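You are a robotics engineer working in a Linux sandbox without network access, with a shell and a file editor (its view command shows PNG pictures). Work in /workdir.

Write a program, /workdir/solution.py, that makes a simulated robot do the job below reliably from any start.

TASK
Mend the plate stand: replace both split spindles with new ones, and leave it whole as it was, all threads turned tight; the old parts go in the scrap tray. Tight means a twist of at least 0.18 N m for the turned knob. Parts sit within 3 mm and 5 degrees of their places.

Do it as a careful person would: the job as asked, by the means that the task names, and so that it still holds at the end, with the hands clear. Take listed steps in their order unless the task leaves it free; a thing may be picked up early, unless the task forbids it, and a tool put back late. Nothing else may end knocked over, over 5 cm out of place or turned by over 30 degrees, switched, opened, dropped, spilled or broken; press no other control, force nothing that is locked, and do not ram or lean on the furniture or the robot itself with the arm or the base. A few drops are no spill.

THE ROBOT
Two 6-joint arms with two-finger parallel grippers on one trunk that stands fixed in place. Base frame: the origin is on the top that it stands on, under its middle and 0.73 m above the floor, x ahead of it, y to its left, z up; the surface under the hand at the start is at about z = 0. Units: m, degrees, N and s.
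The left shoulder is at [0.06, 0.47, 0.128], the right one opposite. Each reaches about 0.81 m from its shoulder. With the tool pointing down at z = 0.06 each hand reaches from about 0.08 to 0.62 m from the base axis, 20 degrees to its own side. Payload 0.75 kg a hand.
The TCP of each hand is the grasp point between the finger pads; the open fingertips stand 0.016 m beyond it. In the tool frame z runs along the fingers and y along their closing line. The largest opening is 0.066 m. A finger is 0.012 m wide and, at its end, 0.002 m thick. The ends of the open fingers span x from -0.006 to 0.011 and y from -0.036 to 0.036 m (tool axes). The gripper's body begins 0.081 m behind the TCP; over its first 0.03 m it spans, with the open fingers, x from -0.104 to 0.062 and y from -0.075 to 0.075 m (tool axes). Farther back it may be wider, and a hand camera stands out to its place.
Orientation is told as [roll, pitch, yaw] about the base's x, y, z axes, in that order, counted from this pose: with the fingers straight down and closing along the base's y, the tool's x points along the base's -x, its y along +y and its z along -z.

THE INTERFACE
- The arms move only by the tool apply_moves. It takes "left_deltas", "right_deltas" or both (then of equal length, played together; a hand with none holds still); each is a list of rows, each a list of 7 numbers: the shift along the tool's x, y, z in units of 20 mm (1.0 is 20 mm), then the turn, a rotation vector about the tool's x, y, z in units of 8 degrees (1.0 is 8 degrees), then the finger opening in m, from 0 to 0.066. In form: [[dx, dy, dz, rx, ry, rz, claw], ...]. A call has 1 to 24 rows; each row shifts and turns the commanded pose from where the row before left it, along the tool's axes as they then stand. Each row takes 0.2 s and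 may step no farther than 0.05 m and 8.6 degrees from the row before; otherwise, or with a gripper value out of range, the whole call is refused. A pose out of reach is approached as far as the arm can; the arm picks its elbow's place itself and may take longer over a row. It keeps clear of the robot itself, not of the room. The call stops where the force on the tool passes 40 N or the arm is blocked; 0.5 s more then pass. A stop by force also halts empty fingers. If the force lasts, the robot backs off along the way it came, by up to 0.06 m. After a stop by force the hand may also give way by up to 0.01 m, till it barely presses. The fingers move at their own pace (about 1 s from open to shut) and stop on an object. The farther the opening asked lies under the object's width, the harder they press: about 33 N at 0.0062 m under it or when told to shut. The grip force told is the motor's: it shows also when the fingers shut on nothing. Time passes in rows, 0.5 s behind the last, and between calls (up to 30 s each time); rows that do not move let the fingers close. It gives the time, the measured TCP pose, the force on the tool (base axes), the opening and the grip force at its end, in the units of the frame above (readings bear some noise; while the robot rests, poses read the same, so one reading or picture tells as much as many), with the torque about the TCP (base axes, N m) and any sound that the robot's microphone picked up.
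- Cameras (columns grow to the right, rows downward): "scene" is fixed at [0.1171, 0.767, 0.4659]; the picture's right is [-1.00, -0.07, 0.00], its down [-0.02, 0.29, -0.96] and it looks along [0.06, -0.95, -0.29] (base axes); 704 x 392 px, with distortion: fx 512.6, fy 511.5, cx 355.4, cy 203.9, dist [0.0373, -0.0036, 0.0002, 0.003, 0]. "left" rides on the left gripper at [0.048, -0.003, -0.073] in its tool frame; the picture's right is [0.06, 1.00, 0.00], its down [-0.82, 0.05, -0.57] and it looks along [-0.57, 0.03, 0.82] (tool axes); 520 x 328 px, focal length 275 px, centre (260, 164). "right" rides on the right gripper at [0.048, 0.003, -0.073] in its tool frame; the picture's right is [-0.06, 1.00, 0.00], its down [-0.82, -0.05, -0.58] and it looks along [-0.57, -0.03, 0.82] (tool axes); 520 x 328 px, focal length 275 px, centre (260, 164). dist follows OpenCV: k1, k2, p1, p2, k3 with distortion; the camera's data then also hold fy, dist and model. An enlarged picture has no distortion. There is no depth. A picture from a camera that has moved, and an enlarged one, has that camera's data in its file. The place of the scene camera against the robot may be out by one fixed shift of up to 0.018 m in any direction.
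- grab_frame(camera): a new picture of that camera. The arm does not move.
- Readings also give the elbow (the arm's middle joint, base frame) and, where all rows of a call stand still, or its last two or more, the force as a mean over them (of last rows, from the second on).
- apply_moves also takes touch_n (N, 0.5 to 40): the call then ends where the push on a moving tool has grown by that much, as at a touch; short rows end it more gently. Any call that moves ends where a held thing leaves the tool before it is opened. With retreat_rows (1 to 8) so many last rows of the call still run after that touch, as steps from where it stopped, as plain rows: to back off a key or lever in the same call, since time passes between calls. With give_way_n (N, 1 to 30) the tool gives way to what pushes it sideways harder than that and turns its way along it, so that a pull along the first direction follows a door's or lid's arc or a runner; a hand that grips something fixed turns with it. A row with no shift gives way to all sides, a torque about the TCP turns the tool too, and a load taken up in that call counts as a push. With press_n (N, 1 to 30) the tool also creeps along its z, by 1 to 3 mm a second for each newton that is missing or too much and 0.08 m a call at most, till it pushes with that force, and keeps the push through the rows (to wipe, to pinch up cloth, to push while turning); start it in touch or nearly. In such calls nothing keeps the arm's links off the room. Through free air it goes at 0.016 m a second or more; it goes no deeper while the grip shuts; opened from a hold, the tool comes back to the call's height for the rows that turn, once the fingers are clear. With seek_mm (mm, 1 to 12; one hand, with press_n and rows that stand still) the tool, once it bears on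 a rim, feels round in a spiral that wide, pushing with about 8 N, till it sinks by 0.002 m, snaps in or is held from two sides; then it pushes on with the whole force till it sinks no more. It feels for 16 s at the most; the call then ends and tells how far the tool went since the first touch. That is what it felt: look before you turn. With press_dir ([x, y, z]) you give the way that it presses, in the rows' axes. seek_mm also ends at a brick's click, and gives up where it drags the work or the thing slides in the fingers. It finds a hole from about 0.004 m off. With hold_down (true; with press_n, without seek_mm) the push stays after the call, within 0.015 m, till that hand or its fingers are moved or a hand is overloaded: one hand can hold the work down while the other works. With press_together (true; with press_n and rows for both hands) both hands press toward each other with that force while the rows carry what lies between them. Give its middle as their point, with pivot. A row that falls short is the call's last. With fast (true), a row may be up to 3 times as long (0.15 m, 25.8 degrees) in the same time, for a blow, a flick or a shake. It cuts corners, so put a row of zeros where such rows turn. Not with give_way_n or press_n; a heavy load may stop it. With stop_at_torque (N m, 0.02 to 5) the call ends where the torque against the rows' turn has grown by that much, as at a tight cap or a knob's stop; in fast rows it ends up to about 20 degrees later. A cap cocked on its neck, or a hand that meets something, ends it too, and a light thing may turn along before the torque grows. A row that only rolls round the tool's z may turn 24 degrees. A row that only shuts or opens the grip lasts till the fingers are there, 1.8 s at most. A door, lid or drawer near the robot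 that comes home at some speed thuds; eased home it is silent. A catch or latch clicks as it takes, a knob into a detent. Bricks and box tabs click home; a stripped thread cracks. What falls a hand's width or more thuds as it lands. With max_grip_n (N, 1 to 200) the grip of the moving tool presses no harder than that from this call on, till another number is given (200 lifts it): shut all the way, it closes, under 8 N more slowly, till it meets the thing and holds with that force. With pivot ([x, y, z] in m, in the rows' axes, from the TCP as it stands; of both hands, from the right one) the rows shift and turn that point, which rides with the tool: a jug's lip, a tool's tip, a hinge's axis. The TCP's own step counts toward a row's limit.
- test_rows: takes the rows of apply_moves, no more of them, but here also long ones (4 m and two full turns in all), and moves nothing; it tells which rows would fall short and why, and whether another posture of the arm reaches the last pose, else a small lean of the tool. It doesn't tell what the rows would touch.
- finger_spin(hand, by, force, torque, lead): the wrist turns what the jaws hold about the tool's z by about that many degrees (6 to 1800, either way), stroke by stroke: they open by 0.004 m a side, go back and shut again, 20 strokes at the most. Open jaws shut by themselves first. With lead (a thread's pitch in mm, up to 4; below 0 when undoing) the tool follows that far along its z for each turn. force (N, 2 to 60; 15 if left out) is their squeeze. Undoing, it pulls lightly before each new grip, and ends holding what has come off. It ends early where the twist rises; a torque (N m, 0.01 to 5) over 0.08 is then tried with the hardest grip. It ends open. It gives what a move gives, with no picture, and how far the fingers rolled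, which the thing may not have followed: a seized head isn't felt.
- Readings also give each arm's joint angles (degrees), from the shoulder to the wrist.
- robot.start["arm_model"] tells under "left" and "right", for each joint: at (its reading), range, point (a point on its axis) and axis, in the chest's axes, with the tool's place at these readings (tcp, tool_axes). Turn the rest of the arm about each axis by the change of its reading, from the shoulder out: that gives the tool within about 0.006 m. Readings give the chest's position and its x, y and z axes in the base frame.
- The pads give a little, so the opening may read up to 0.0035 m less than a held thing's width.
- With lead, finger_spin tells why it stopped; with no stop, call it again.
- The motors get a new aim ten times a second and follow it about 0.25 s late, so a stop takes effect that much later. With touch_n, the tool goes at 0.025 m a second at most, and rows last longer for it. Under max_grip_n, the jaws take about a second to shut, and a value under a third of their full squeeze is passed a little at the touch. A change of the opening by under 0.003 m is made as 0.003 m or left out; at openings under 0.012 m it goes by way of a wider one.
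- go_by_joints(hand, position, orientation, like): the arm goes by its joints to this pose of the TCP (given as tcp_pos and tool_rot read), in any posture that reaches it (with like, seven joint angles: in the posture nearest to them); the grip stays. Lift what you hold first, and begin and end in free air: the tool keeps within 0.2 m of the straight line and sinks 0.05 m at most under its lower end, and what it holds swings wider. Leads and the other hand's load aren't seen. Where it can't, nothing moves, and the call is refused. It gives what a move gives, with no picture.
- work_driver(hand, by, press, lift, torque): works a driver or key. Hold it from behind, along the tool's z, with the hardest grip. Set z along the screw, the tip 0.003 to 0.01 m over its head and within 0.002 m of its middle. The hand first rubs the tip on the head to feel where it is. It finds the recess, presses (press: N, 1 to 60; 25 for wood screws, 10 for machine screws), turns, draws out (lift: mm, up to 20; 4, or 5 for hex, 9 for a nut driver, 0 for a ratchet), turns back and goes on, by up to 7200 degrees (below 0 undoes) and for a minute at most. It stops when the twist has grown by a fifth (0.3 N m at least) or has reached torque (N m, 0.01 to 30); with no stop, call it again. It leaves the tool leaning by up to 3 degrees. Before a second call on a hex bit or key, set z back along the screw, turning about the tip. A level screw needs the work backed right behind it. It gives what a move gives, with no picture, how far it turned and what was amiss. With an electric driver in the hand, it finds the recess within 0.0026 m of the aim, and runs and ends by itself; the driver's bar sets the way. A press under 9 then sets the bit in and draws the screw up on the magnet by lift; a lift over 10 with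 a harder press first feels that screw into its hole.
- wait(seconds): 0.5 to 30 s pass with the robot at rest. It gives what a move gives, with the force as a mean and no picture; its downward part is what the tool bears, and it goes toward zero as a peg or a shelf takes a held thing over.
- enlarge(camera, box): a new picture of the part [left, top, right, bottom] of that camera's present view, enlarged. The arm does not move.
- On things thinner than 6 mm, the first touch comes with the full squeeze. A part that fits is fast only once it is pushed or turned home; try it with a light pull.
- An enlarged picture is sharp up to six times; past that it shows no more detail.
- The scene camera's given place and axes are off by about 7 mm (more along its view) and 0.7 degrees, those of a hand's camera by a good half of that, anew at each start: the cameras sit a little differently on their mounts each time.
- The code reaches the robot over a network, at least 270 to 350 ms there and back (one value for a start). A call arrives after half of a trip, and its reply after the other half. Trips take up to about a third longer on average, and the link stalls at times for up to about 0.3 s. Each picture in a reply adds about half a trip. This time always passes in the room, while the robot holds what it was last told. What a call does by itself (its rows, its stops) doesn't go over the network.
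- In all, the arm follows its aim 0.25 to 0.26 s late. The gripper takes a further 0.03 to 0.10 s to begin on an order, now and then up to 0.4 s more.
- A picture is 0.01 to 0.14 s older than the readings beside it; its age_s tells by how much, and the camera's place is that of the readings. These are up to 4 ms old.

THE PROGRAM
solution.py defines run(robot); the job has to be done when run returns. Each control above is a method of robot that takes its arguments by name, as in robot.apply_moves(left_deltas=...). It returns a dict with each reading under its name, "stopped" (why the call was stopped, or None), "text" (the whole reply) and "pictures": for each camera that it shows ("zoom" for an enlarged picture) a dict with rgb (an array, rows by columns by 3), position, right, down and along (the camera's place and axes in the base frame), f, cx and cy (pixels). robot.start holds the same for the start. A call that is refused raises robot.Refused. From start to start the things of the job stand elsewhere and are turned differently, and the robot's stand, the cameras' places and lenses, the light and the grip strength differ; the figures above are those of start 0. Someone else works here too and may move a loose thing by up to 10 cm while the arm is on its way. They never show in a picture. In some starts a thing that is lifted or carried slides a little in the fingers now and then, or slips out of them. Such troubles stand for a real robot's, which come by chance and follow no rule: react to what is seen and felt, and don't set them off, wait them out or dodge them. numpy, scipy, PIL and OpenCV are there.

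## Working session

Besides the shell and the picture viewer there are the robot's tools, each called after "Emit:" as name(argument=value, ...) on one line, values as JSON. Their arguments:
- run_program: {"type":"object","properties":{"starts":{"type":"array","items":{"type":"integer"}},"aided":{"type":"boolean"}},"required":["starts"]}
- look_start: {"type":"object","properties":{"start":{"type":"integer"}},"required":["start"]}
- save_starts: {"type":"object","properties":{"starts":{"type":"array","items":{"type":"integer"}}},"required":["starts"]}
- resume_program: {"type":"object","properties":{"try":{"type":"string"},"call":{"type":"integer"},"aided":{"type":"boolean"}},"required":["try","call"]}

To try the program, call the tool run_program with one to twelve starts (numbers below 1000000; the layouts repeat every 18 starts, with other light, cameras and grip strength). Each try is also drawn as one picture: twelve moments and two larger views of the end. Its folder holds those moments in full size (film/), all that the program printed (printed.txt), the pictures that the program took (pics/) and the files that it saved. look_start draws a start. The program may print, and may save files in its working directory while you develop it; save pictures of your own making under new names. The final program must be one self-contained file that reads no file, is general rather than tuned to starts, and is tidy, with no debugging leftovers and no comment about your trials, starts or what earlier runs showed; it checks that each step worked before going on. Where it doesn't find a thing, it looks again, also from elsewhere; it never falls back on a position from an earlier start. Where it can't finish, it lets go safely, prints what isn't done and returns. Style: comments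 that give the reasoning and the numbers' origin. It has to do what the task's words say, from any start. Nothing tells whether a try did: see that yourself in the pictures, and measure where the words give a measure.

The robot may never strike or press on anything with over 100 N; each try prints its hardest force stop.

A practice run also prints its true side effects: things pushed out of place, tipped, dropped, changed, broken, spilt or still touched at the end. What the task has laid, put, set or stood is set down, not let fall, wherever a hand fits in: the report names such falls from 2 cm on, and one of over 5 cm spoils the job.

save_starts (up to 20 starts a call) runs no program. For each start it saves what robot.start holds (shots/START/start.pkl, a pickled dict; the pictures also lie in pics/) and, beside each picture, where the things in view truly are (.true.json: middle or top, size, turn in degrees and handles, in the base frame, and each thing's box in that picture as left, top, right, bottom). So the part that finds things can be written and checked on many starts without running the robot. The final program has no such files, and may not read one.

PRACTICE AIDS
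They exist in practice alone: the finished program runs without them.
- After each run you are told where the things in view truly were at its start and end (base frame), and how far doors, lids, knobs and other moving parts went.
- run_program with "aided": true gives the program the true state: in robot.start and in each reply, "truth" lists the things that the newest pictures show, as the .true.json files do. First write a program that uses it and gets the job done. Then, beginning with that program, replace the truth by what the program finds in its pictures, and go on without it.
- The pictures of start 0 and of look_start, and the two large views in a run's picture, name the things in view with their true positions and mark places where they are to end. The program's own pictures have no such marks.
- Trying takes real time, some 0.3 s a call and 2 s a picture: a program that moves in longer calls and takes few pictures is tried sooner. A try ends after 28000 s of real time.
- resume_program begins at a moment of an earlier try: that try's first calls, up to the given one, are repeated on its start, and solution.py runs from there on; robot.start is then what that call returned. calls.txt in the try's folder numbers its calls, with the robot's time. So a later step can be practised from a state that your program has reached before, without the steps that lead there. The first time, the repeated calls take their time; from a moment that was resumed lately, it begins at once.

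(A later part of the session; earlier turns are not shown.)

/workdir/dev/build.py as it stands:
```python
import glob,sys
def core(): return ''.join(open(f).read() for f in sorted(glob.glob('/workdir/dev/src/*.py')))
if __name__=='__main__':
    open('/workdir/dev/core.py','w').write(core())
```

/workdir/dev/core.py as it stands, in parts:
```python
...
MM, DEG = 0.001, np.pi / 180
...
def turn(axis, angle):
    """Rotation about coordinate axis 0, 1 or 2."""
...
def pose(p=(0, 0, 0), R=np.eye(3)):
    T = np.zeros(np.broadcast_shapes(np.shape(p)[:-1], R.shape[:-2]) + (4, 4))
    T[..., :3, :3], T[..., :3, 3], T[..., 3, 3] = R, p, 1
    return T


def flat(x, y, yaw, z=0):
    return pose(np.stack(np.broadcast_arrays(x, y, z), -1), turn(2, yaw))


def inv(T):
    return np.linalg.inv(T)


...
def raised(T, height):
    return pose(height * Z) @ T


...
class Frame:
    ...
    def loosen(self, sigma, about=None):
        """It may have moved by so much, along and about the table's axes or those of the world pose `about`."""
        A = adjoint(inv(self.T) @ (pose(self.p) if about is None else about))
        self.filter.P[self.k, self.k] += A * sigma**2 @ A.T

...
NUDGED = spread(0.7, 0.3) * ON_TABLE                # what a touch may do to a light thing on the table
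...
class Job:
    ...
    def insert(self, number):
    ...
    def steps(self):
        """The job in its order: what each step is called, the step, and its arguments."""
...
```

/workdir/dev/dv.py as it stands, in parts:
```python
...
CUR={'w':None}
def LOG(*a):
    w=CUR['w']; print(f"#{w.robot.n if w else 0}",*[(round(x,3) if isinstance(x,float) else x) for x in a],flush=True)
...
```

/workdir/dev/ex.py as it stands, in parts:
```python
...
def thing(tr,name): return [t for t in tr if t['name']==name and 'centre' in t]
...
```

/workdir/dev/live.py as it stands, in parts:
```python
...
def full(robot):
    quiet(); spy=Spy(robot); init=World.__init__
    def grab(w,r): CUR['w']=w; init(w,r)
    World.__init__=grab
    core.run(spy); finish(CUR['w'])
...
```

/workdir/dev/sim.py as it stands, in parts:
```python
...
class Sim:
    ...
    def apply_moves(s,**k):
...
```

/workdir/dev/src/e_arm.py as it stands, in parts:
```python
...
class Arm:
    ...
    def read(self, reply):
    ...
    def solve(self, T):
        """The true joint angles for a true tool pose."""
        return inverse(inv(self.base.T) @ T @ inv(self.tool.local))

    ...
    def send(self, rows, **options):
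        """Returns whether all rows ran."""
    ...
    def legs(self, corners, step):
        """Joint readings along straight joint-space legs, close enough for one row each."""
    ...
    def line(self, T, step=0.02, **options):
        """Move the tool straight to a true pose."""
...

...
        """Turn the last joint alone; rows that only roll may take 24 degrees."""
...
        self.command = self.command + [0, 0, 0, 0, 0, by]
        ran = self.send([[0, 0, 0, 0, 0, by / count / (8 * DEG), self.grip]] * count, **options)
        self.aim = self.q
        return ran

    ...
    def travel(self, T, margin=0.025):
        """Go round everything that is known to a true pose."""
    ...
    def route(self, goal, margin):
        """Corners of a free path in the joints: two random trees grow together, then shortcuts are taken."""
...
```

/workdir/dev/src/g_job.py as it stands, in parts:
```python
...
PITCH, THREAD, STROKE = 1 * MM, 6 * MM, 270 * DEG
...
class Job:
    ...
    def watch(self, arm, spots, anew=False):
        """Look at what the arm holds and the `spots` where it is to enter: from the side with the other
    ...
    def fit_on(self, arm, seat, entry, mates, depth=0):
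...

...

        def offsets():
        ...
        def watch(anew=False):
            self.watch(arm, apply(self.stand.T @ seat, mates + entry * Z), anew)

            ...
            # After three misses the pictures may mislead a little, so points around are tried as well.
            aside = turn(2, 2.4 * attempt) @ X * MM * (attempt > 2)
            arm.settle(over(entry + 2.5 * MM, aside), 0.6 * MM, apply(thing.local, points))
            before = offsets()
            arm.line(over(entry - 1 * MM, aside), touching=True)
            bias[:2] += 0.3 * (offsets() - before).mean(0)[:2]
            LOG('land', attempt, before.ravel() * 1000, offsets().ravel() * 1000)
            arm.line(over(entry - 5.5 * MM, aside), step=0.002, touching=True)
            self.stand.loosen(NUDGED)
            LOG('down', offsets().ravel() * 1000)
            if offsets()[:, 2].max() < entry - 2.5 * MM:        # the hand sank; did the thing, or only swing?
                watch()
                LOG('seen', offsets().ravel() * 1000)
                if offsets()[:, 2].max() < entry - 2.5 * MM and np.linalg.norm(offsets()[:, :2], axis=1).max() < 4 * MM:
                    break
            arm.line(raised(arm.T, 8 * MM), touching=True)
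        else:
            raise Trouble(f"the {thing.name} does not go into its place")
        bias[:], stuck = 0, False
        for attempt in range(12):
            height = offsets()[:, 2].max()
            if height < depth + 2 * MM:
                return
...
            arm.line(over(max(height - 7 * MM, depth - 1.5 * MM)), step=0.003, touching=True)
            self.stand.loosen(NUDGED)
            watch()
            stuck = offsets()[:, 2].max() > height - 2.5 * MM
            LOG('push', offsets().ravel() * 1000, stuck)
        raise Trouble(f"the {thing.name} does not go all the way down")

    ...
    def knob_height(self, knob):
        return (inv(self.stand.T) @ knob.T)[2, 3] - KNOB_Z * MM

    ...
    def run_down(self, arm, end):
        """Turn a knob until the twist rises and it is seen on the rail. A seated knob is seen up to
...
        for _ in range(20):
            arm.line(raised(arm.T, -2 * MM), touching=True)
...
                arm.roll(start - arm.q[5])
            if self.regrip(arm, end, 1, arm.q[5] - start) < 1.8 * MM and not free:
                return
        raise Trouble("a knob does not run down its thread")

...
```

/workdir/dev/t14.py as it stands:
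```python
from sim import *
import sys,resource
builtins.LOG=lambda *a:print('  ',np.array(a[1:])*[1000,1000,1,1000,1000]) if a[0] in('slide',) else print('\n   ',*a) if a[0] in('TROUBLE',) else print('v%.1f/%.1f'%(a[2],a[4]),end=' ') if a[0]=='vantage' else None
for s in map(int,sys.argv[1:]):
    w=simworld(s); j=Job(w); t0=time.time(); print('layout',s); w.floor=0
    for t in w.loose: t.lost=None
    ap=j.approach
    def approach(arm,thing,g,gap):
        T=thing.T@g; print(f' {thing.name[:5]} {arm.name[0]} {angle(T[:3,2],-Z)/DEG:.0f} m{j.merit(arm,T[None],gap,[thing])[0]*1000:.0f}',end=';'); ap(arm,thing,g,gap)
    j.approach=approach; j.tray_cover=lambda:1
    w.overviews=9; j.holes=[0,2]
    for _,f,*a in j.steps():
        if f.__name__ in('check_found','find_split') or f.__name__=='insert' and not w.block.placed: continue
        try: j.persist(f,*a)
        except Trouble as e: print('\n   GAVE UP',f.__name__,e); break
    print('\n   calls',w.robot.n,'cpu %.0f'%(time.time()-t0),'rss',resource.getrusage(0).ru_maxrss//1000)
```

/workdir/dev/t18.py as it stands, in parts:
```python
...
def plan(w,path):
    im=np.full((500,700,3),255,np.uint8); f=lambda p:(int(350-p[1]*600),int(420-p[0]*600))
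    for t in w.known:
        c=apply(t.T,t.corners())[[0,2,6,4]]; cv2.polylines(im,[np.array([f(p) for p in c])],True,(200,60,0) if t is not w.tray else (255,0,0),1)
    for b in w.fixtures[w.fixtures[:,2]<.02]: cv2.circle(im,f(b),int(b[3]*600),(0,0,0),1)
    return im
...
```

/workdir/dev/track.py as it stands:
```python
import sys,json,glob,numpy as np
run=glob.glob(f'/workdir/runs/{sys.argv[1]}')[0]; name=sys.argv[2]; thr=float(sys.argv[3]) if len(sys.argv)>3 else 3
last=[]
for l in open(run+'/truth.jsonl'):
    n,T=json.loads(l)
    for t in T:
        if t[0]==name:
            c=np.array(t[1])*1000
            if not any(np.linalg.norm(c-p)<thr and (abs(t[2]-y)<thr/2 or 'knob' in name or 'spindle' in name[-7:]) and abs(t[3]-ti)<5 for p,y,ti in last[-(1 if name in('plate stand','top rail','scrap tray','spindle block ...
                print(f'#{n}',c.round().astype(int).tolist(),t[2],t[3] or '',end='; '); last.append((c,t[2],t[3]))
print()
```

Emit:
resume_program(try="043_start303", call=401, aided=true)

```text
start 303: the program ran to its end; ended at 828 s after 30 calls; force stops 0; side effects: plates rail is still touched; picture: runs/045_start303/film.png
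truly, at the start (base frame, m): plate stand middle [0.242, -0.032, 0.094], turned -121.0 degrees; top rail middle [0.203, -0.009, 0.166], turned -121.0 degrees; spindle middle [0.257, 0.2, 0.082], turned -85.0 degrees; spindle middle [0.215, 0.011, 0.096], turned -121.0 degrees; spindle middle [0.309, 0.205, 0.082], turned 15.0 degrees; spindle middle [0.168, -0.07, 0.096], turned -121.0 degrees; turned knob middle [0.263, 0.092, 0.193], turned -121.0 degrees; turned knob middle [0.144, -0.111, 0.193], turned -121.0 degrees; split spindle middle [0.239, 0.051, 0.096], turned -121.0 degrees; split spindle middle [0.192, -0.03, 0.096], turned -121.0 degrees; scrap tray top [0.26, -0.255, 0.004], turned -90.0 degrees; spindle block middle [0.283, 0.203, 0.011], turned -85.0 degrees; plate stand leaflet middle [0.53, -0.078, 0.133], turned -99.0 degrees; scrap tray middle [0.26, -0.255, 0.015], turned -90.0 degrees
truly, at the end (base frame, m): plate stand middle [0.258, -0.031, 0.094], turned -112.0 degrees; top rail middle [0.216, -0.015, 0.183], turned -112.0 degrees; spindle middle [0.207, -0.036, 0.096], turned -97.0 degrees; spindle middle [0.225, 0.007, 0.096], turned -112.0 degrees; spindle middle [0.243, 0.051, 0.096], turned 20.0 degrees; spindle middle [0.19, -0.08, 0.096], turned -112.0 degrees; turned knob middle [0.132, 0.25, 0.017], turned 28.0 degrees; turned knob middle [0.269, -0.379, 0.017], turned 9.0 degrees; split spindle middle [0.259, -0.256, 0.01], turned -99.0 degrees; split spindle middle [0.256, -0.255, 0.023], turned 79.0 degrees; scrap tray top [0.26, -0.255, 0.004], turned -90.0 degrees; plate stand leaflet middle [0.53, -0.078, 0.133], turned -99.0 degrees; spindle block middle [0.283, 0.203, 0.011], turned -85.0 degrees; scrap tray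 middle [0.26, -0.255, 0.015], turned -90.0 degrees
#402 0 1 [ 0.23  0.25 20.15  0.    0.35 20.32] [-5.3 14.  -5.3]
#403 0 -1 [ 0.11  0.02 20.04 -0.11  0.11 20.62] [  4.5 -11.5   3.2]
#404 1 1 [-0.54  0.58 20.34  0.41  0.2  20.52] [ 3.6 -9.6  0.8]
#405 1 -1 [-0.17 -0.74 21.61 -1.41 -0.23 20.63] [-5.  16.4 -6.6]
#406 2 1 [-1.37  0.55 18.6   0.13 -0.05 18.89] [  5.7 -16.8   4.5]
#407 2 -1 [-0.25 -0.48 20.88 -0.53 -0.36 20.01] [-6.3 17.9 -5.9]
#410 side 0.575
#411 push [-0.44 -0.31 20.26 -0.21 -0.39 18.09]
#412 0 1 [-0.4  -0.47 19.14 -0.57 -0.4  19.48] [  4.2 -15.8   2.5]
#413 0 -1 [-1.41 -0.18 18.73 -1.21 -0.26 19.07] [-3.7 14.9 -5.5]
#414 1 1 [-1.52  1.1  17.45  0.23  0.4  16.57] [  5.8 -17.    3.1]
#415 1 -1 [-0.24 -0.56 19.47 -1.09 -0.22 19.07] [-4.7 16.4 -6.3]
#416 2 1 [-1.66 -0.2  17.17  0.16 -0.94 16.37] [  6.4 -16.7   3.5]
#417 2 -1 [-0.27 -0.64 17.23 -1.1  -0.3  16.47] [-6.1 14.  -5.9]
#420 side 0.628
#421 push [-0.67 -0.34 18.25 -1.11 -0.14 15.43]
#422 0 1 [-0.42  0.17 14.76 -0.72  0.3  14.48] [  4.1 -16.2   3.2]
#423 0 -1 [-0.86 -0.52 18.23 -0.31 -0.74 17.58] [-3.1 15.5 -6.1]
#424 1 1 [-1.64 -0.04 15.09  0.06 -0.72 14.87] [  4.5 -15.9   3.1]
#425 1 -1 [-0.47 -0.36 18.07 -0.62 -0.3  17.47] [-6.8 15.4 -5.6]
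#426 2 1 [-1.28 -0.27 14.21  0.12 -0.83 14.45] [  5.5 -15.5   3.7]
#427 2 -1 [-0.57 -0.02 15.9  -0.67  0.02 15.76] [-6.  13.8 -6.5]
#430 side 0.605
#431 push [-0.47  0.07 16.68 -0.7   0.17 16.31]
```

```bash
cd /workdir; python3 - <<'EOF'
p='dev/src/g_job.py'; s=open(p).read()
s=s.replace('''        def over(height, aside=0 * Z):
            return pose(height * Z - bias + aside) @ self.stand.T @ seat @ inv(thing.local)
''','''        def over(height, aside=0 * Z, yaw=0):
            return pose(height * Z - bias + aside) @ self.stand.T @ seat @ flat(0, 0, yaw) @ inv(thing.local)
''')
a=s.index("            arm.line(over(max(height - 7 * MM, depth - 1.5 * MM)), step=0.003, touching=True)"); b=s.index("            self.stand.loosen(NUDGED)\n            watch()\n            stuck")
s=s[:a]+'''            if stuck:                                           # on a ledge: rub it to and fro across the middle
                for k, side in itertools.product(range(3), (1, -1)):
                    across = turn(2, (attempt / 2 + k) * np.pi / 3) @ X * 2 * MM * side
                    arm.line(over(max(height - 3 * MM, depth), across, 0.6 * DEG * side * (k > 0)), touching=True)
            arm.line(over(max(height - 7 * MM, depth - 1.5 * MM)), step=0.003, touching=True)
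'''+s[b:]
s=s.replace('''        """Turn a knob until the twist rises and it is seen on the rail. A seated knob is seen up to
        1.2 mm too high. If it binds higher up it may be cocked, and is turned back a little."""
        for _ in range(20):
            arm.line(raised(arm.T, -2 * MM), touching=True)
            start = arm.q[5]
            free = arm.roll(STROKE, stop_at_torque=0.12)
            if not free and self.knob_height(self.world.knobs[end]) > 3.5 * MM:
''','''        """Turn a knob until the twist rises and it is seen on the rail. A seated knob is seen up to
        1.2 mm too high. The stop comes late and the pads may then ride off the knob, so the last strokes
        are slower. If it binds higher up it may be cocked, and is turned back."""
        for _ in range(20):
            arm.line(raised(arm.T, -2 * MM), touching=True)
            start, height = arm.q[5], self.knob_height(self.world.knobs[end])
            free = arm.roll(STROKE, (23 if height > 2 * MM else 11.5) * DEG, stop_at_torque=0.12)
            if not free and height > 3.5 * MM:
''')
open(p,'w').write(s)
p='dev/src/e_arm.py'; s=open(p).read()
s=s.replace('''    def roll(self, by, **options):''','''    def roll(self, by, step=23 * DEG, **options):''').replace("count = int(abs(by) / (23 * DEG)) + 1","count = int(abs(by) / step) + 1")
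open(p,'w').write(s)
EOF
python3 dev/build.py; sed -n '/DID 2/,/DID 3/p' runs/043_start305/log.txt | grep -v '^  [F ]' | cut -c1-150 | head -20; python3 dev/track.py 043_start305 'top rail' 25; grep -A1 'stop_at_torque' runs/04[23]*/log.txt | grep -v '^--' | sed 's/runs.04._start//; s/.log.txt//; s/{.*F//' | cut -c1-140 | head -60
```

```text
#201 DID 2 unscrew 151  stand 2/-0 | knob 3/-6 | knob 2/-0 | p tray 2/0 |  block 1/-0 | eaflet 2/-1
#201 STEP lift the top rail off
#220 TROUBLE put_aside the top rail slipped out of the left hand
Traceback (most recent call last):
core.Slipped: the top rail slipped out of the left hand
#229 reconsider plate stand False [0.38 0.38 0.37 0.28 0.03 0.01] 0.001
#229 reconsider top rail True [0.62 0.53 0.52] 0.04
#230 reconsider top rail True [0.55 0.52 0.52 0.54 0.44 0.41] 0.001
#230 DID 3 put_aside 63  stand 1/0 | p rail 1/-0 | knob 2/-6 | knob 1/-0 | p tray 1/-0 |  block 0/-1 | eaflet 1/-0
#1 [165, -83, 166] -82.0 ; #218 [173, -75, 213] -85.0 ; #219 [357, 239, 131] -158.0 35; #220 [303, 295, 10] 173.0 ; #600 [303, 295, 55] 173.0 ; #601 [212, -50, 232] -92.0 8; #602 [172, -72, 222] -86.0 1; #614 [172, -76, 197] -86.0 ; #658 [173, -82, 172] -85.0 ; 
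301:   #629 1207.1 left  [0.6, -1.4, 1.6] [0.02, -0.03, -0.44] gap 0.0268 33.2 ['stopped in row 3 (left hand): the torque grew by the amount
301-#632 regrip 0.5 [-0.34 -0.18 -0.07] -0.04
301:   #740 1408.0 right  [-0.7, 2.0, -0.9] [-0.26, 0.03, -0.35] gap 0.0267 33.5 ['stopped in row 3 (right hand): the torque grew by the amo
301-#743 regrip 0.164 [ 0.81  0.08 -0.12] -0.08
302:   #514 1051.1 left  [0.8, -2.2, 2.2] [-0.05, -0.01, -0.42] gap 0.0266 33.7 ['stopped in row 3 (left hand): the torque grew by the amoun
302-#517 regrip 1.064 [ 0.54 -0.21  0.23] -0.06
302:   #631 1261.5 right  [-0.4, -2.4, 0.8] [0.03, 0.04, -0.39] gap 0.0266 32.4 ['stopped in row 3 (right hand): the torque grew by the amou
302-#634 regrip 0.645 [2.14 0.99 0.83] -0.05
303:   #633 1129.9 left  [-2.1, 3.7, -0.5] [-0.22, -0.05, -0.41] gap 0.0267 32.9 ['stopped in row 3 (left hand): the torque grew by the amou
303-#636 regrip 1.076 [-0.69 -1.48 -0.06] -0.1
303:   #753 1336.0 right  [0.8, 2.7, 1.1] [-0.07, 0.13, -0.44] gap 0.027 32.9 ['stopped in row 3 (right hand): the torque grew by the amount
303-#756 regrip 0.627 [ 1.74 -0.09  1.5 ] -0.08
304:   #504 1063.0 left  [-0.7, 5.5, -1.2] [0.08, 0.02, -0.4] gap 0.0267 33.5 ['stopped in row 3 (left hand): the torque grew by the amount 
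304-#507 regrip 0.818 [-1.03 -0.86  0.76] -0.09
304:   #619 1269.8 right  [0.2, 1.2, 2.7] [0.19, -0.1, -0.31] gap 0.0266 33.8 ['stopped in row 3 (right hand): the torque grew by the amount
304-#622 regrip 0.245 [ 0.53  0.6  -0.12] -0.08
305:   #783 1612.3 left  [-0.4, 2.7, -0.7] [0.1, 0.06, -0.35] gap 0.0266 29.2 ['stopped in row 3 (left hand): the torque grew by the amount 
305-#786 regrip 0.395 [-2.78 -0.02 -0.31] -0.07
305:   #913 1865.4 right  [0.0, 1.3, 2.2] [0.0, -0.01, -0.4] gap 0.0266 30.4 ['stopped in row 3 (right hand): the torque grew by the amount 
305-#916 regrip 0.951 [ 0.16 -0.23  0.49] -0.12
306:   #502 1051.1 left  [-3.9, 3.1, 0.4] [-0.02, -0.01, -0.44] gap 0.0269 33.4 ['stopped in row 3 (left hand): the torque grew by the amoun
306-#505 regrip 0.906 [1.43 0.21 1.51] -0.1
306:   #619 1284.3 right  [2.9, 3.2, 4.5] [-0.01, 0.08, -0.1] gap 0.0 26.2 ['stopped in row 6 (right hand): the held thing left the tool; th
306-#622 reconsider plate stand False [0.15 0.14 0.12 0.11 0.05 0.02] 0.003
306:   #646 1347.2 right  [2.6, 4.3, 4.0] [-0.08, 0.12, -0.29] gap 0.0269 33.0 ['stopped in row 3 (right hand): the torque grew by the amoun
306-#649 regrip 0.46 [-2.33  0.55 -1.31] -0.1
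307:   #550 1093.6 left  [0.9, -0.3, 1.2] [0.05, 0.05, -0.42] gap 0.0268 33.2 ['stopped in row 3 (left hand): the torque grew by the amount 
307-#553 regrip 0.501 [-1.61 -0.58 -0.44] -0.09
307:   #666 1314.1 right  [0.2, 1.4, 0.6] [0.13, 0.04, -0.34] gap 0.0266 33.1 ['stopped in row 3 (right hand): the torque grew by the amount
307-#669 regrip 1.445 [-0.61 -0.24  0.79] -0.02
308:   #531 1090.5 left  [-1.9, 2.5, 0.4] [0.03, 0.03, -0.49] gap 0.0269 33.2 ['stopped in row 3 (left hand): the torque grew by the amount 
308-#534 regrip 0.498 [-1.7  -2.21 -0.73] -0.07
308:   #636 1283.2 right  [0.1, 1.3, 0.1] [-0.05, 0.1, -0.48] gap 0.0267 33.0 ['stopped in row 2 (right hand): the torque grew by the amount
308-#639 regrip 0.735 [-1.05  0.2  -0.82] -0.1
309:   #542 1144.2 left  [0.4, 1.1, -1.0] [-0.02, -0.07, -0.11] gap 0.0272 32.9 ['stopped in row 3 (left hand): the torque grew by the amoun
309-#545 regrip 0.579 [1.88 2.07 0.46] -0.11
309:   #651 1347.6 right  [1.3, 0.4, 0.9] [-0.08, 0.09, -0.43] gap 0.0272 32.2 ['stopped in row 3 (right hand): the torque grew by the amoun
309-#654 regrip 0.145 [ 1.69 -0.12 -0.99] -0.09
310:   #552 1114.9 left  [-0.4, -0.1, 0.9] [0.07, -0.02, -0.35] gap 0.0273 30.8 ['stopped in row 2 (left hand): the torque grew by the amoun
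310-#555 regrip 0.559 [-2.   -2.   -1.58] -0.12
310:   #663 1326.5 right  [-0.6, -0.3, -0.1] [-0.03, 0.06, -0.42] gap 0.027 31.2 ['stopped in row 4 (right hand): the torque grew by the amo
310-#666 regrip 0.442 [ 0.3  -1.25  0.1 ] -0.01
314:   #493 1087.5 left  [1.6, -2.3, 1.5] [0.12, 0.05, -0.4] gap 0.0271 32.9 ['stopped in row 3 (left hand): the torque grew by the amount a
314-#496 regrip 0.3 [-1.18 -0.97  0.77] -0.06
314:   #607 1312.7 right  [3.1, 1.5, 3.4] [0.0, 0.16, -0.1] gap 0.0267 31.7 ['stopped in row 3 (right hand): the torque grew by the amount a
314-#610 regrip 0.47 [ 2.8  -0.79  0.75] -0.13
```

```bash
cd /workdir; cat >> dev/live.py <<'EOF'
def inject(plan):
    """practice only: plan = {step number: fraction of the carrying path at which the fingers open}"""
    play=Arm.play; travel=Arm.travel; pers=Job.persist
    def persist(j,step,*a):
        CUR['k']=[(s[1],s[2:]) for s in j.steps()].index((step,a)); pers(j,step,*a)
    def trav(arm,T,*a,**k):
        if arm.held and CUR.get('k') in plan:
            f=plan.pop(CUR['k']); path=arm.legs(arm.route(arm.solve(T),.025),.03)
            arm.play(path[:max(1,int(f*len(path)))]); LOG('INJECT drop',arm.held.name,arm.held.middle*1000)
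            arm.robot.apply_moves(**{arm.name+'_deltas':[[0]*6+[arm.gap+.012]]*3})
            arm.send([[0]*7]*3)
            LOG('still held?',arm.gap)
        travel(arm,T,*a,**k)
    Job.persist=persist; Arm.travel=trav
def number(): return int(os.getcwd().split('start')[-1])
EOF
cat > solution.py <<'EOF'
import os; os.environ['OPENBLAS_NUM_THREADS']='1'
import sys; sys.path.insert(0,'/workdir/dev')
import live
PLANS={420:{1:.7,7:.4},421:{5:.5,10:.3},422:{3:.4,8:.2},423:{2:.4,6:.8},424:{7:.7,9:.3},425:{5:.2,11:.6}}
def run(robot):
    live.inject(PLANS[live.number()]); live.full(robot)
EOF
cd dev; OPENBLAS_NUM_THREADS=1 python3 t14.py 4 | cut -c1-200
```

```text
layout 4
 knob l 0 m13; knob r 0 m14; top r r 0 m13; old s r 35 m12; old s r 10 m14; new s l 30 m14;v1.0/0.8  new s l 10 m14;v1.0/0.6  top r r 0 m13;v1.0/0.9  knob l 0 m14;v1.0/0.4  knob r 0 m14;v0.8/0.7 
   calls 379 cpu 30 rss 115
```

Emit:
run_program(starts=[420,421,422,423,424,425], aided=true)

```text
start 420: the program ran to its end; ended at 1947 s after 708 calls; force stops 0; side effects: none; picture: runs/046_start420/film.png
truly, at the start (base frame, m): plate stand middle [0.293, -0.034, 0.094], turned -78.0 degrees; top rail middle [0.249, -0.043, 0.166], turned -78.0 degrees; spindle middle [0.166, 0.201, 0.082], turned -111.0 degrees; spindle middle [0.244, -0.02, 0.096], turned -78.0 degrees; spindle middle [0.215, 0.183, 0.082], turned -11.0 degrees; spindle middle [0.263, -0.112, 0.096], turned -78.0 degrees; turned knob middle [0.225, 0.073, 0.193], turned -78.0 degrees; turned knob middle [0.273, -0.158, 0.193], turned -78.0 degrees; split spindle middle [0.235, 0.026, 0.096], turned -78.0 degrees; split spindle middle [0.254, -0.066, 0.096], turned -78.0 degrees; scrap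 tray top [0.26, -0.255, 0.004], turned -90.0 degrees; spindle block middle [0.191, 0.192, 0.011], turned -111.0 degrees; scrap tray middle [0.26, -0.255, 0.015], turned -90.0 degrees; plate stand leaflet middle [0.592, 0.015, 0.133], turned -91.0 degrees
truly, at the end (base frame, m): plate stand middle [0.292, -0.036, 0.094], turned -79.0 degrees; top rail middle [0.351, -0.379, 0.01], turned 5.0 degrees; spindle middle [0.126, 0.106, 0.007], turned 34.0 degrees; spindle middle [0.243, -0.021, 0.096], turned -79.0 degrees; spindle middle [0.217, 0.182, 0.082], turned -11.0 degrees; spindle middle [0.261, -0.113, 0.096], turned -79.0 degrees; turned knob middle [0.37, 0.237, 0.014], turned -32.0 degrees; turned knob middle [0.16, -0.139, 0.017], turned 87.0 degrees; split spindle middle [0.262, -0.281, 0.011], turned -93.0 degrees; split spindle middle [0.256, -0.232, 0.011], turned -98.0 degrees; scrap tray top [0.26, -0.255, 0.004], turned -90.0 degrees; scrap tray middle [0.26, -0.255, 0.015], turned -90.0 degrees; spindle block middle [0.193, 0.191, 0.011], turned -111.0 degrees
FAILED 7 insert Trouble('the new spindle is not to be found')
708 calls 1947 s; cpu 366 ['#107 the knob slipped out of the left hand', '#175 the knob is not to be found', '#353 the new spindle slipped out of the left hand', '#425 the new spindle is not to be found', '#494 the new spindle is not to be found', '#569 the new spindle is not to be found', '#634 the new spindle is not to be found', '#707 the new spindle is not to be found']

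start 421: the program ran to its end; ended at 568 s after 236 calls; force stops 0; side effects: plates split0 was dropped, not set down; picture: runs/046_start421/film.png
truly, at the start (base frame, m): plate stand middle [0.311, -0.025, 0.094], turned -89.0 degrees; top rail middle [0.266, -0.026, 0.166], turned -89.0 degrees; spindle middle [0.11, 0.06, 0.082], turned -79.0 degrees; spindle middle [0.265, -0.002, 0.096], turned -89.0 degrees; spindle middle [0.161, 0.07, 0.082], turned 21.0 degrees; spindle middle [0.267, -0.096, 0.096], turned -89.0 degrees; turned knob middle [0.264, 0.092, 0.193], turned -89.0 degrees; turned knob middle [0.267, -0.144, 0.193], turned -89.0 degrees; split spindle middle [0.265, 0.045, 0.096], turned -89.0 degrees; split spindle middle [0.266, -0.049, 0.096], turned -89.0 degrees; scrap tray top [0.26, -0.255, 0.004], turned -90.0 degrees; plate stand leaflet middle [0.515, 0.064, 0.133], turned -86.0 degrees; scrap tray middle [0.26, -0.255, 0.015], turned -90.0 degrees; spindle block middle [0.136, 0.065, 0.011], turned -79.0 degrees
truly, at the end (base frame, m): plate stand middle [0.314, -0.025, 0.094], turned -90.0 degrees; top rail middle [0.371, -0.356, 0.01], turned 54.0 degrees; spindle middle [0.11, 0.06, 0.082], turned -79.0 degrees; spindle middle [0.269, -0.002, 0.096], turned -90.0 degrees; spindle middle [0.161, 0.07, 0.082], turned 21.0 degrees; spindle middle [0.269, -0.096, 0.096], turned -90.0 degrees; turned knob middle [0.24, 0.211, 0.017], turned 94.0 degrees; turned knob middle [0.251, -0.379, 0.017], turned 84.0 degrees; split spindle middle [0.188, -0.123, 0.007], turned 51.0 degrees; split spindle middle [0.269, -0.049, 0.096], turned -90.0 degrees; scrap tray top [0.26, -0.255, 0.004], turned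 -90.0 degrees; scrap tray middle [0.26, -0.255, 0.015], turned -90.0 degrees
FAILED 5 scrap Trouble('no hand can take the old spindle where it has to go')
236 calls 568 s; cpu 113 ['#212 the old spindle slipped out of the right hand', '#235 no hand can take the old spindle where it has to go', '#236 no hand can take the old spindle where it has to go', '#236 no hand can take the old spindle where it has to go', '#236 no hand can take the old spindle where it has to go', '#236 no hand can take the old spindle where it has to go']

start 422: the program ran to its end; ended at 1086 s after 452 calls; force stops 1, the hardest at 40 N; side effects: none; picture: runs/046_start422/film.png
truly, at the start (base frame, m): plate stand middle [0.338, -0.038, 0.094], turned -81.0 degrees; top rail middle [0.293, -0.045, 0.166], turned -81.0 degrees; spindle middle [0.122, 0.076, 0.082], turned -118.0 degrees; spindle middle [0.29, -0.022, 0.096], turned -81.0 degrees; spindle middle [0.168, 0.052, 0.082], turned -18.0 degrees; spindle middle [0.304, -0.115, 0.096], turned -81.0 degrees; turned knob middle [0.275, 0.072, 0.193], turned -81.0 degrees; turned knob middle [0.311, -0.161, 0.193], turned -81.0 degrees; split spindle middle [0.282, 0.025, 0.096], turned -81.0 degrees; split spindle middle [0.297, -0.068, 0.096], turned -81.0 degrees; scrap tray top [0.26, -0.255, 0.004], turned -90.0 degrees; scrap tray middle [0.26, -0.255, 0.015], turned -90.0 degrees; plate stand leaflet middle [0.563, -0.13, 0.133], turned -89.0 degrees; spindle block middle [0.145, 0.064, 0.011], turned -118.0 degrees
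truly, at the end (base frame, m): plate stand middle [0.336, -0.042, 0.094], turned -82.0 degrees; top rail middle [0.385, -0.256, 0.02], turned -68.0 degrees; spindle middle [0.295, -0.072, 0.096], turned -74.0 degrees; spindle middle [0.288, -0.026, 0.096], turned -82.0 degrees; spindle middle [0.281, 0.021, 0.096], turned 33.0 degrees; spindle middle [0.302, -0.119, 0.096], turned -82.0 degrees; turned knob middle [0.269, 0.189, 0.017], turned 93.0 degrees; turned knob middle [0.174, -0.117, 0.017], turned 62.0 degrees; split spindle middle [0.257, -0.281, 0.011], turned -88.0 degrees; split spindle middle [0.257, -0.227, 0.01], turned 86.0 degrees; scrap tray top [0.26, -0.255, 0.004], turned -90.0 degrees; scrap tray middle [0.26, -0.255, 0.015], turned -90.0 degrees
FAILED 9 replace_rail Trouble('no hand can take the top rail where it has to go')
452 calls 1086 s; cpu 258 ['#205 the top rail slipped out of the right hand', '#451 no hand can take the top rail where it has to go', '#452 no hand can take the top rail where it has to go', '#452 no hand can take the top rail where it has to go', '#452 no hand can take the top rail where it has to go', '#452 no hand can take the top rail where it has to go', '#452 no hand can take the top rail where it has to go']

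start 423: the program ran to its end; ended at 952 s after 361 calls; force stops 0; side effects: plates split2 was dropped, not set down; picture: runs/046_start423/film.png
truly, at the start (base frame, m): plate stand middle [0.219, -0.086, 0.094], turned -95.0 degrees; top rail middle [0.174, -0.082, 0.166], turned -95.0 degrees; spindle middle [0.109, 0.107, 0.082], turned -85.0 degrees; spindle middle [0.176, -0.059, 0.096], turned -95.0 degrees; spindle middle [0.161, 0.112, 0.082], turned 15.0 degrees; spindle middle [0.168, -0.153, 0.096], turned -95.0 degrees; turned knob middle [0.183, 0.035, 0.193], turned -95.0 degrees; turned knob middle [0.164, -0.2, 0.193], turned -95.0 degrees; split spindle middle [0.179, -0.012, 0.096], turned -95.0 degrees; split spindle middle [0.172, -0.106, 0.096], turned -95.0 degrees; scrap tray top [0.21, -0.305, 0.004], turned -90.0 degrees; plate stand leaflet middle [0.454, -0.186, 0.133], turned -83.0 degrees; scrap tray middle [0.21, -0.305, 0.015], turned -90.0 degrees
truly, at the end (base frame, m): plate stand middle [0.218, -0.085, 0.094], turned -95.0 degrees; top rail middle [0.175, 0.253, 0.01], turned -169.0 degrees; spindle middle [0.109, 0.107, 0.082], turned -85.0 degrees; spindle middle [0.175, -0.058, 0.096], turned -95.0 degrees; spindle middle [0.161, 0.112, 0.082], turned 15.0 degrees; spindle middle [0.168, -0.152, 0.096], turned -95.0 degrees; turned knob middle [0.28, 0.155, 0.017], turned 87.0 degrees; turned knob middle [0.261, -0.245, 0.017], turned 0.0 degrees; split spindle middle [0.209, -0.299, 0.011], turned 80.0 degrees; split spindle middle [0.123, -0.255, 0.007], turned -89.0 degrees; scrap tray top [0.21, -0.305, 0.004], turned -90.0 degrees; scrap tray middle [0.21, -0.305, 0.015], turned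 -90.0 degrees; plate stand leaflet middle [0.454, -0.186, 0.133], turned -83.0 degrees
FAILED 6 scrap Trouble('no hand can take the old spindle where it has to go')
361 calls 951 s; cpu 182 ['#164 the knob slipped out of the right hand', '#238 the knob is not to be found', '#336 the old spindle slipped out of the right hand', '#360 no hand can take the old spindle where it has to go', '#361 no hand can take the old spindle where it has to go', '#361 no hand can take the old spindle where it has to go', '#361 no hand can take the old spindle where it has to go', '#361 no hand can take the old spindle where it has to go']

start 424: the program ran to its end; ended at 874 s after 356 calls; force stops 0; side effects: none; picture: runs/046_start424/film.png
truly, at the start (base frame, m): plate stand middle [0.295, -0.037, 0.094], turned -127.0 degrees; top rail middle [0.259, -0.009, 0.166], turned -127.0 degrees; spindle middle [0.18, 0.198, 0.082], turned -93.0 degrees; spindle middle [0.273, 0.009, 0.096], turned -127.0 degrees; spindle middle [0.232, 0.195, 0.082], turned 7.0 degrees; spindle middle [0.216, -0.065, 0.096], turned -127.0 degrees; turned knob middle [0.331, 0.085, 0.193], turned -127.0 degrees; turned knob middle [0.187, -0.103, 0.193], turned -127.0 degrees; split spindle middle [0.302, 0.047, 0.096], turned -127.0 degrees; split spindle middle [0.245, -0.028, 0.096], turned -127.0 degrees; scrap tray top [0.26, -0.255, 0.004], turned -90.0 degrees; spindle block middle [0.206, 0.196, 0.011], turned -93.0 degrees; scrap tray middle [0.26, -0.255, 0.015], turned -90.0 degrees; plate stand leaflet middle [0.599, -0.12, 0.133], turned -93.0 degrees
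truly, at the end (base frame, m): plate stand middle [0.289, -0.032, 0.094], turned -123.0 degrees; top rail middle [0.375, -0.342, 0.01], turned -117.0 degrees; spindle middle [0.198, 0.115, 0.016], turned -149.0 degrees; spindle middle [0.264, 0.013, 0.096], turned -123.0 degrees; spindle middle [0.232, 0.195, 0.082], turned 7.0 degrees; spindle middle [0.212, -0.066, 0.096], turned -123.0 degrees; turned knob middle [0.355, 0.218, 0.017], turned 21.0 degrees; turned knob middle [0.269, -0.376, 0.017], turned -103.0 degrees; split spindle middle [0.259, -0.256, 0.01], turned 99.0 degrees; split spindle middle [0.259, -0.226, 0.011], turned -93.0 degrees; scrap tray top [0.26, -0.255, 0.004], turned -90.0 degrees; scrap tray middle [0.26, -0.255, 0.015], turned -90.0 degrees; spindle block middle [0.206, 0.197, 0.011], turned -93.0 degrees
FAILED 7 insert Trouble('no hand can take the new spindle where it has to go')
356 calls 874 s; cpu 176 ['#266 the new spindle slipped out of the left hand', '#339 the new spindle is not to be found', '#355 no hand can take the new spindle where it has to go', '#356 no hand can take the new spindle where it has to go', '#356 no hand can take the new spindle where it has to go', '#356 no hand can take the new spindle where it has to go']

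start 425: the program ran to its end; ended at 798 s after 321 calls; force stops 0; side effects: plates split0 was dropped, not set down; picture: runs/046_start425/film.png
truly, at the start (base frame, m): plate stand middle [0.337, -0.037, 0.094], turned -118.0 degrees; top rail middle [0.297, -0.017, 0.166], turned -118.0 degrees; spindle middle [0.254, 0.205, 0.082], turned -82.0 degrees; spindle middle [0.308, 0.004, 0.096], turned -118.0 degrees; spindle middle [0.306, 0.213, 0.082], turned 18.0 degrees; spindle middle [0.264, -0.079, 0.096], turned -118.0 degrees; turned knob middle [0.351, 0.088, 0.193], turned -118.0 degrees; turned knob middle [0.242, -0.121, 0.193], turned -118.0 degrees; split spindle middle [0.329, 0.046, 0.096], turned -118.0 degrees; split spindle middle [0.286, -0.037, 0.096], turned -118.0 degrees; scrap tray top [0.26, -0.255, 0.004], turned -90.0 degrees; spindle block middle [0.28, 0.209, 0.011], turned -82.0 degrees; scrap tray middle [0.26, -0.255, 0.015], turned -90.0 degrees; plate stand leaflet middle [0.605, -0.136, 0.133], turned -89.0 degrees
truly, at the end (base frame, m): plate stand middle [0.336, -0.037, 0.094], turned -117.0 degrees; top rail middle [0.277, -0.33, 0.01], turned -1.0 degrees; spindle middle [0.254, 0.205, 0.082], turned -82.0 degrees; spindle middle [0.306, 0.004, 0.096], turned -117.0 degrees; spindle middle [0.306, 0.213, 0.082], turned 18.0 degrees; spindle middle [0.264, -0.08, 0.096], turned -117.0 degrees; turned knob middle [0.198, 0.067, 0.017], turned 126.0 degrees; turned knob middle [0.38, -0.38, 0.017], turned -66.0 degrees; split spindle middle [0.378, 0.084, 0.018], turned -25.0 degrees; split spindle middle [0.285, -0.038, 0.096], turned -116.0 degrees; scrap tray top [0.26, -0.254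, 0.004], turned -90.0 degrees; scrap tray middle [0.26, -0.254, 0.015], turned -90.0 degrees; spindle block middle [0.28, 0.209, 0.011], turned -82.0 degrees
FAILED 5 scrap Trouble('the old spindle is not where it was')
321 calls 798 s; cpu 178 ['#216 the old spindle slipped out of the right hand', '#254 the old spindle is not where it was', '#269 the old spindle is not where it was', '#301 the old spindle is not where it was', '#310 no hand can take the old spindle where it has to go', '#318 the old spindle is not where it was']
```

```bash
cd /workdir; wc -l dev/src/*.py dev/core.py; cat dev/build.py; cat dev/live.py; cat solution.py
```

```text
   162 dev/src/a_geometry.py
   123 dev/src/b_filter.py
   160 dev/src/c_shapes.py
   327 dev/src/d_vision.py
   295 dev/src/e_arm.py
   297 dev/src/f_world.py
   627 dev/src/g_job.py
  1991 dev/core.py
  3982 total
import glob,sys
def core(): return ''.join(open(f).read() for f in sorted(glob.glob('/workdir/dev/src/*.py')))
if __name__=='__main__':
    open('/workdir/dev/core.py','w').write(core())
from dv import *
_examine=World.examine
def examine(w,v):
    n=w.robot.n; t0=time.process_time()
    dump(f'v{n:04d}.gz',w,view=v,truth=w.robot.truth)
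    _examine(w,v)
    cv2.imwrite(f'o{n:04d}.jpg',overlay(w,v,str(n))[...,::-1])
World.examine=examine
def report(w):
    out=[]
    for t in w.loose:
        name=NAMES[t.name][0]; c=[x for x in w.robot.alltruth.get(name,[])]
        if not t.placed: out.append(f'{t.name}: none'); continue
        if not c: out.append(f'{t.name}: no truth'); continue
        p=apply(t.T,(t.lo+t.hi)/2) if t is not w.leaflet else apply(t.T@inv(t.rests[0]),(0,.097,0))
        x=min(c,key=lambda x:np.linalg.norm(p[:2]-x['centre'][:2]))
        sym=1 if t in(w.stand,w.leaflet) else 2; dy=((sym*(heading(t.T[:3,0])/DEG-x['yaw'])+180)%360-180)/sym
        out.append(f"{t.name[-6:]}{'?' if t.lost else ''} {np.linalg.norm(p[:2]-x['centre'][:2])*1000:.0f}/{dy:.0f}")
    return ' | '.join(out)
def start(robot):
    w=World(Spy(robot)); CUR['w']=w; return w

_persist=Job.persist
def persist(j,step,*a):
    k=[(s[1],s[2:]) for s in j.steps()].index((step,a)); dump(f'step{k}.gz',j.world,job=j); t=j.world.robot.t
    try: _persist(j,step,*a)
    except Exception as e:
        traceback.print_exc(limit=-4); dump('fail.gz',j.world,job=j); say('FAILED',k,step.__name__,repr(e)); raise
    LOG('DID',k,step.__name__,round(j.world.robot.t-t),report(j.world) if j.world.robot.truth else '')
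Job.persist=persist
_back=Job.back_off
def back_off(j):
    import sys
    e=sys.exc_info()[1]; CUR.setdefault('troubles',[]).append(f'#{j.world.robot.n} {e}'); traceback.print_exc(limit=-3); _back(j)
Job.back_off=back_off
def finish(w): say(w.robot.n,'calls',round(w.robot.t),'s; cpu',round(time.process_time()),CUR.get('troubles',''))
def full(robot):
    quiet(); spy=Spy(robot); init=World.__init__
    def grab(w,r): CUR['w']=w; init(w,r)
    World.__init__=grab
    core.run(spy); finish(CUR['w'])
def cont(robot,run,first,last=99,hook=None):
    quiet(); w,more=resume(robot,run,f'step{first}'); j=more['job']
    if hook: hook(j)
    try:
        for s in j.steps()[first:last]: LOG('STEP',s[0]); j.persist(*s[1:])
    except Exception as e: pass
    j.leave(); finish(w)
def inject(plan):
    """practice only: plan = {step number: fraction of the carrying path at which the fingers open}"""
    play=Arm.play; travel=Arm.travel; pers=Job.persist
    def persist(j,step,*a):
        CUR['k']=[(s[1],s[2:]) for s in j.steps()].index((step,a)); pers(j,step,*a)
    def trav(arm,T,*a,**k):
        if arm.held and CUR.get('k') in plan:
            f=plan.pop(CUR['k']); path=arm.legs(arm.route(arm.solve(T),.025),.03)
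            arm.play(path[:max(1,int(f*len(path)))]); LOG('INJECT drop',arm.held.name,arm.held.middle*1000)
            arm.robot.apply_moves(**{arm.name+'_deltas':[[0]*6+[arm.gap+.012]]*3})
            arm.send([[0]*7]*3)
            LOG('still held?',arm.gap)
        travel(arm,T,*a,**k)
    Job.persist=persist; Arm.travel=trav
def number(): return int(os.getcwd().split('start')[-1])
import os; os.environ['OPENBLAS_NUM_THREADS']='1'
import sys; sys.path.insert(0,'/workdir/dev')
import live
PLANS={420:{1:.7,7:.4},421:{5:.5,10:.3},422:{3:.4,8:.2},423:{2:.4,6:.8},424:{7:.7,9:.3},425:{5:.2,11:.6}}
def run(robot):
    live.inject(PLANS[live.number()]); live.full(robot)
```

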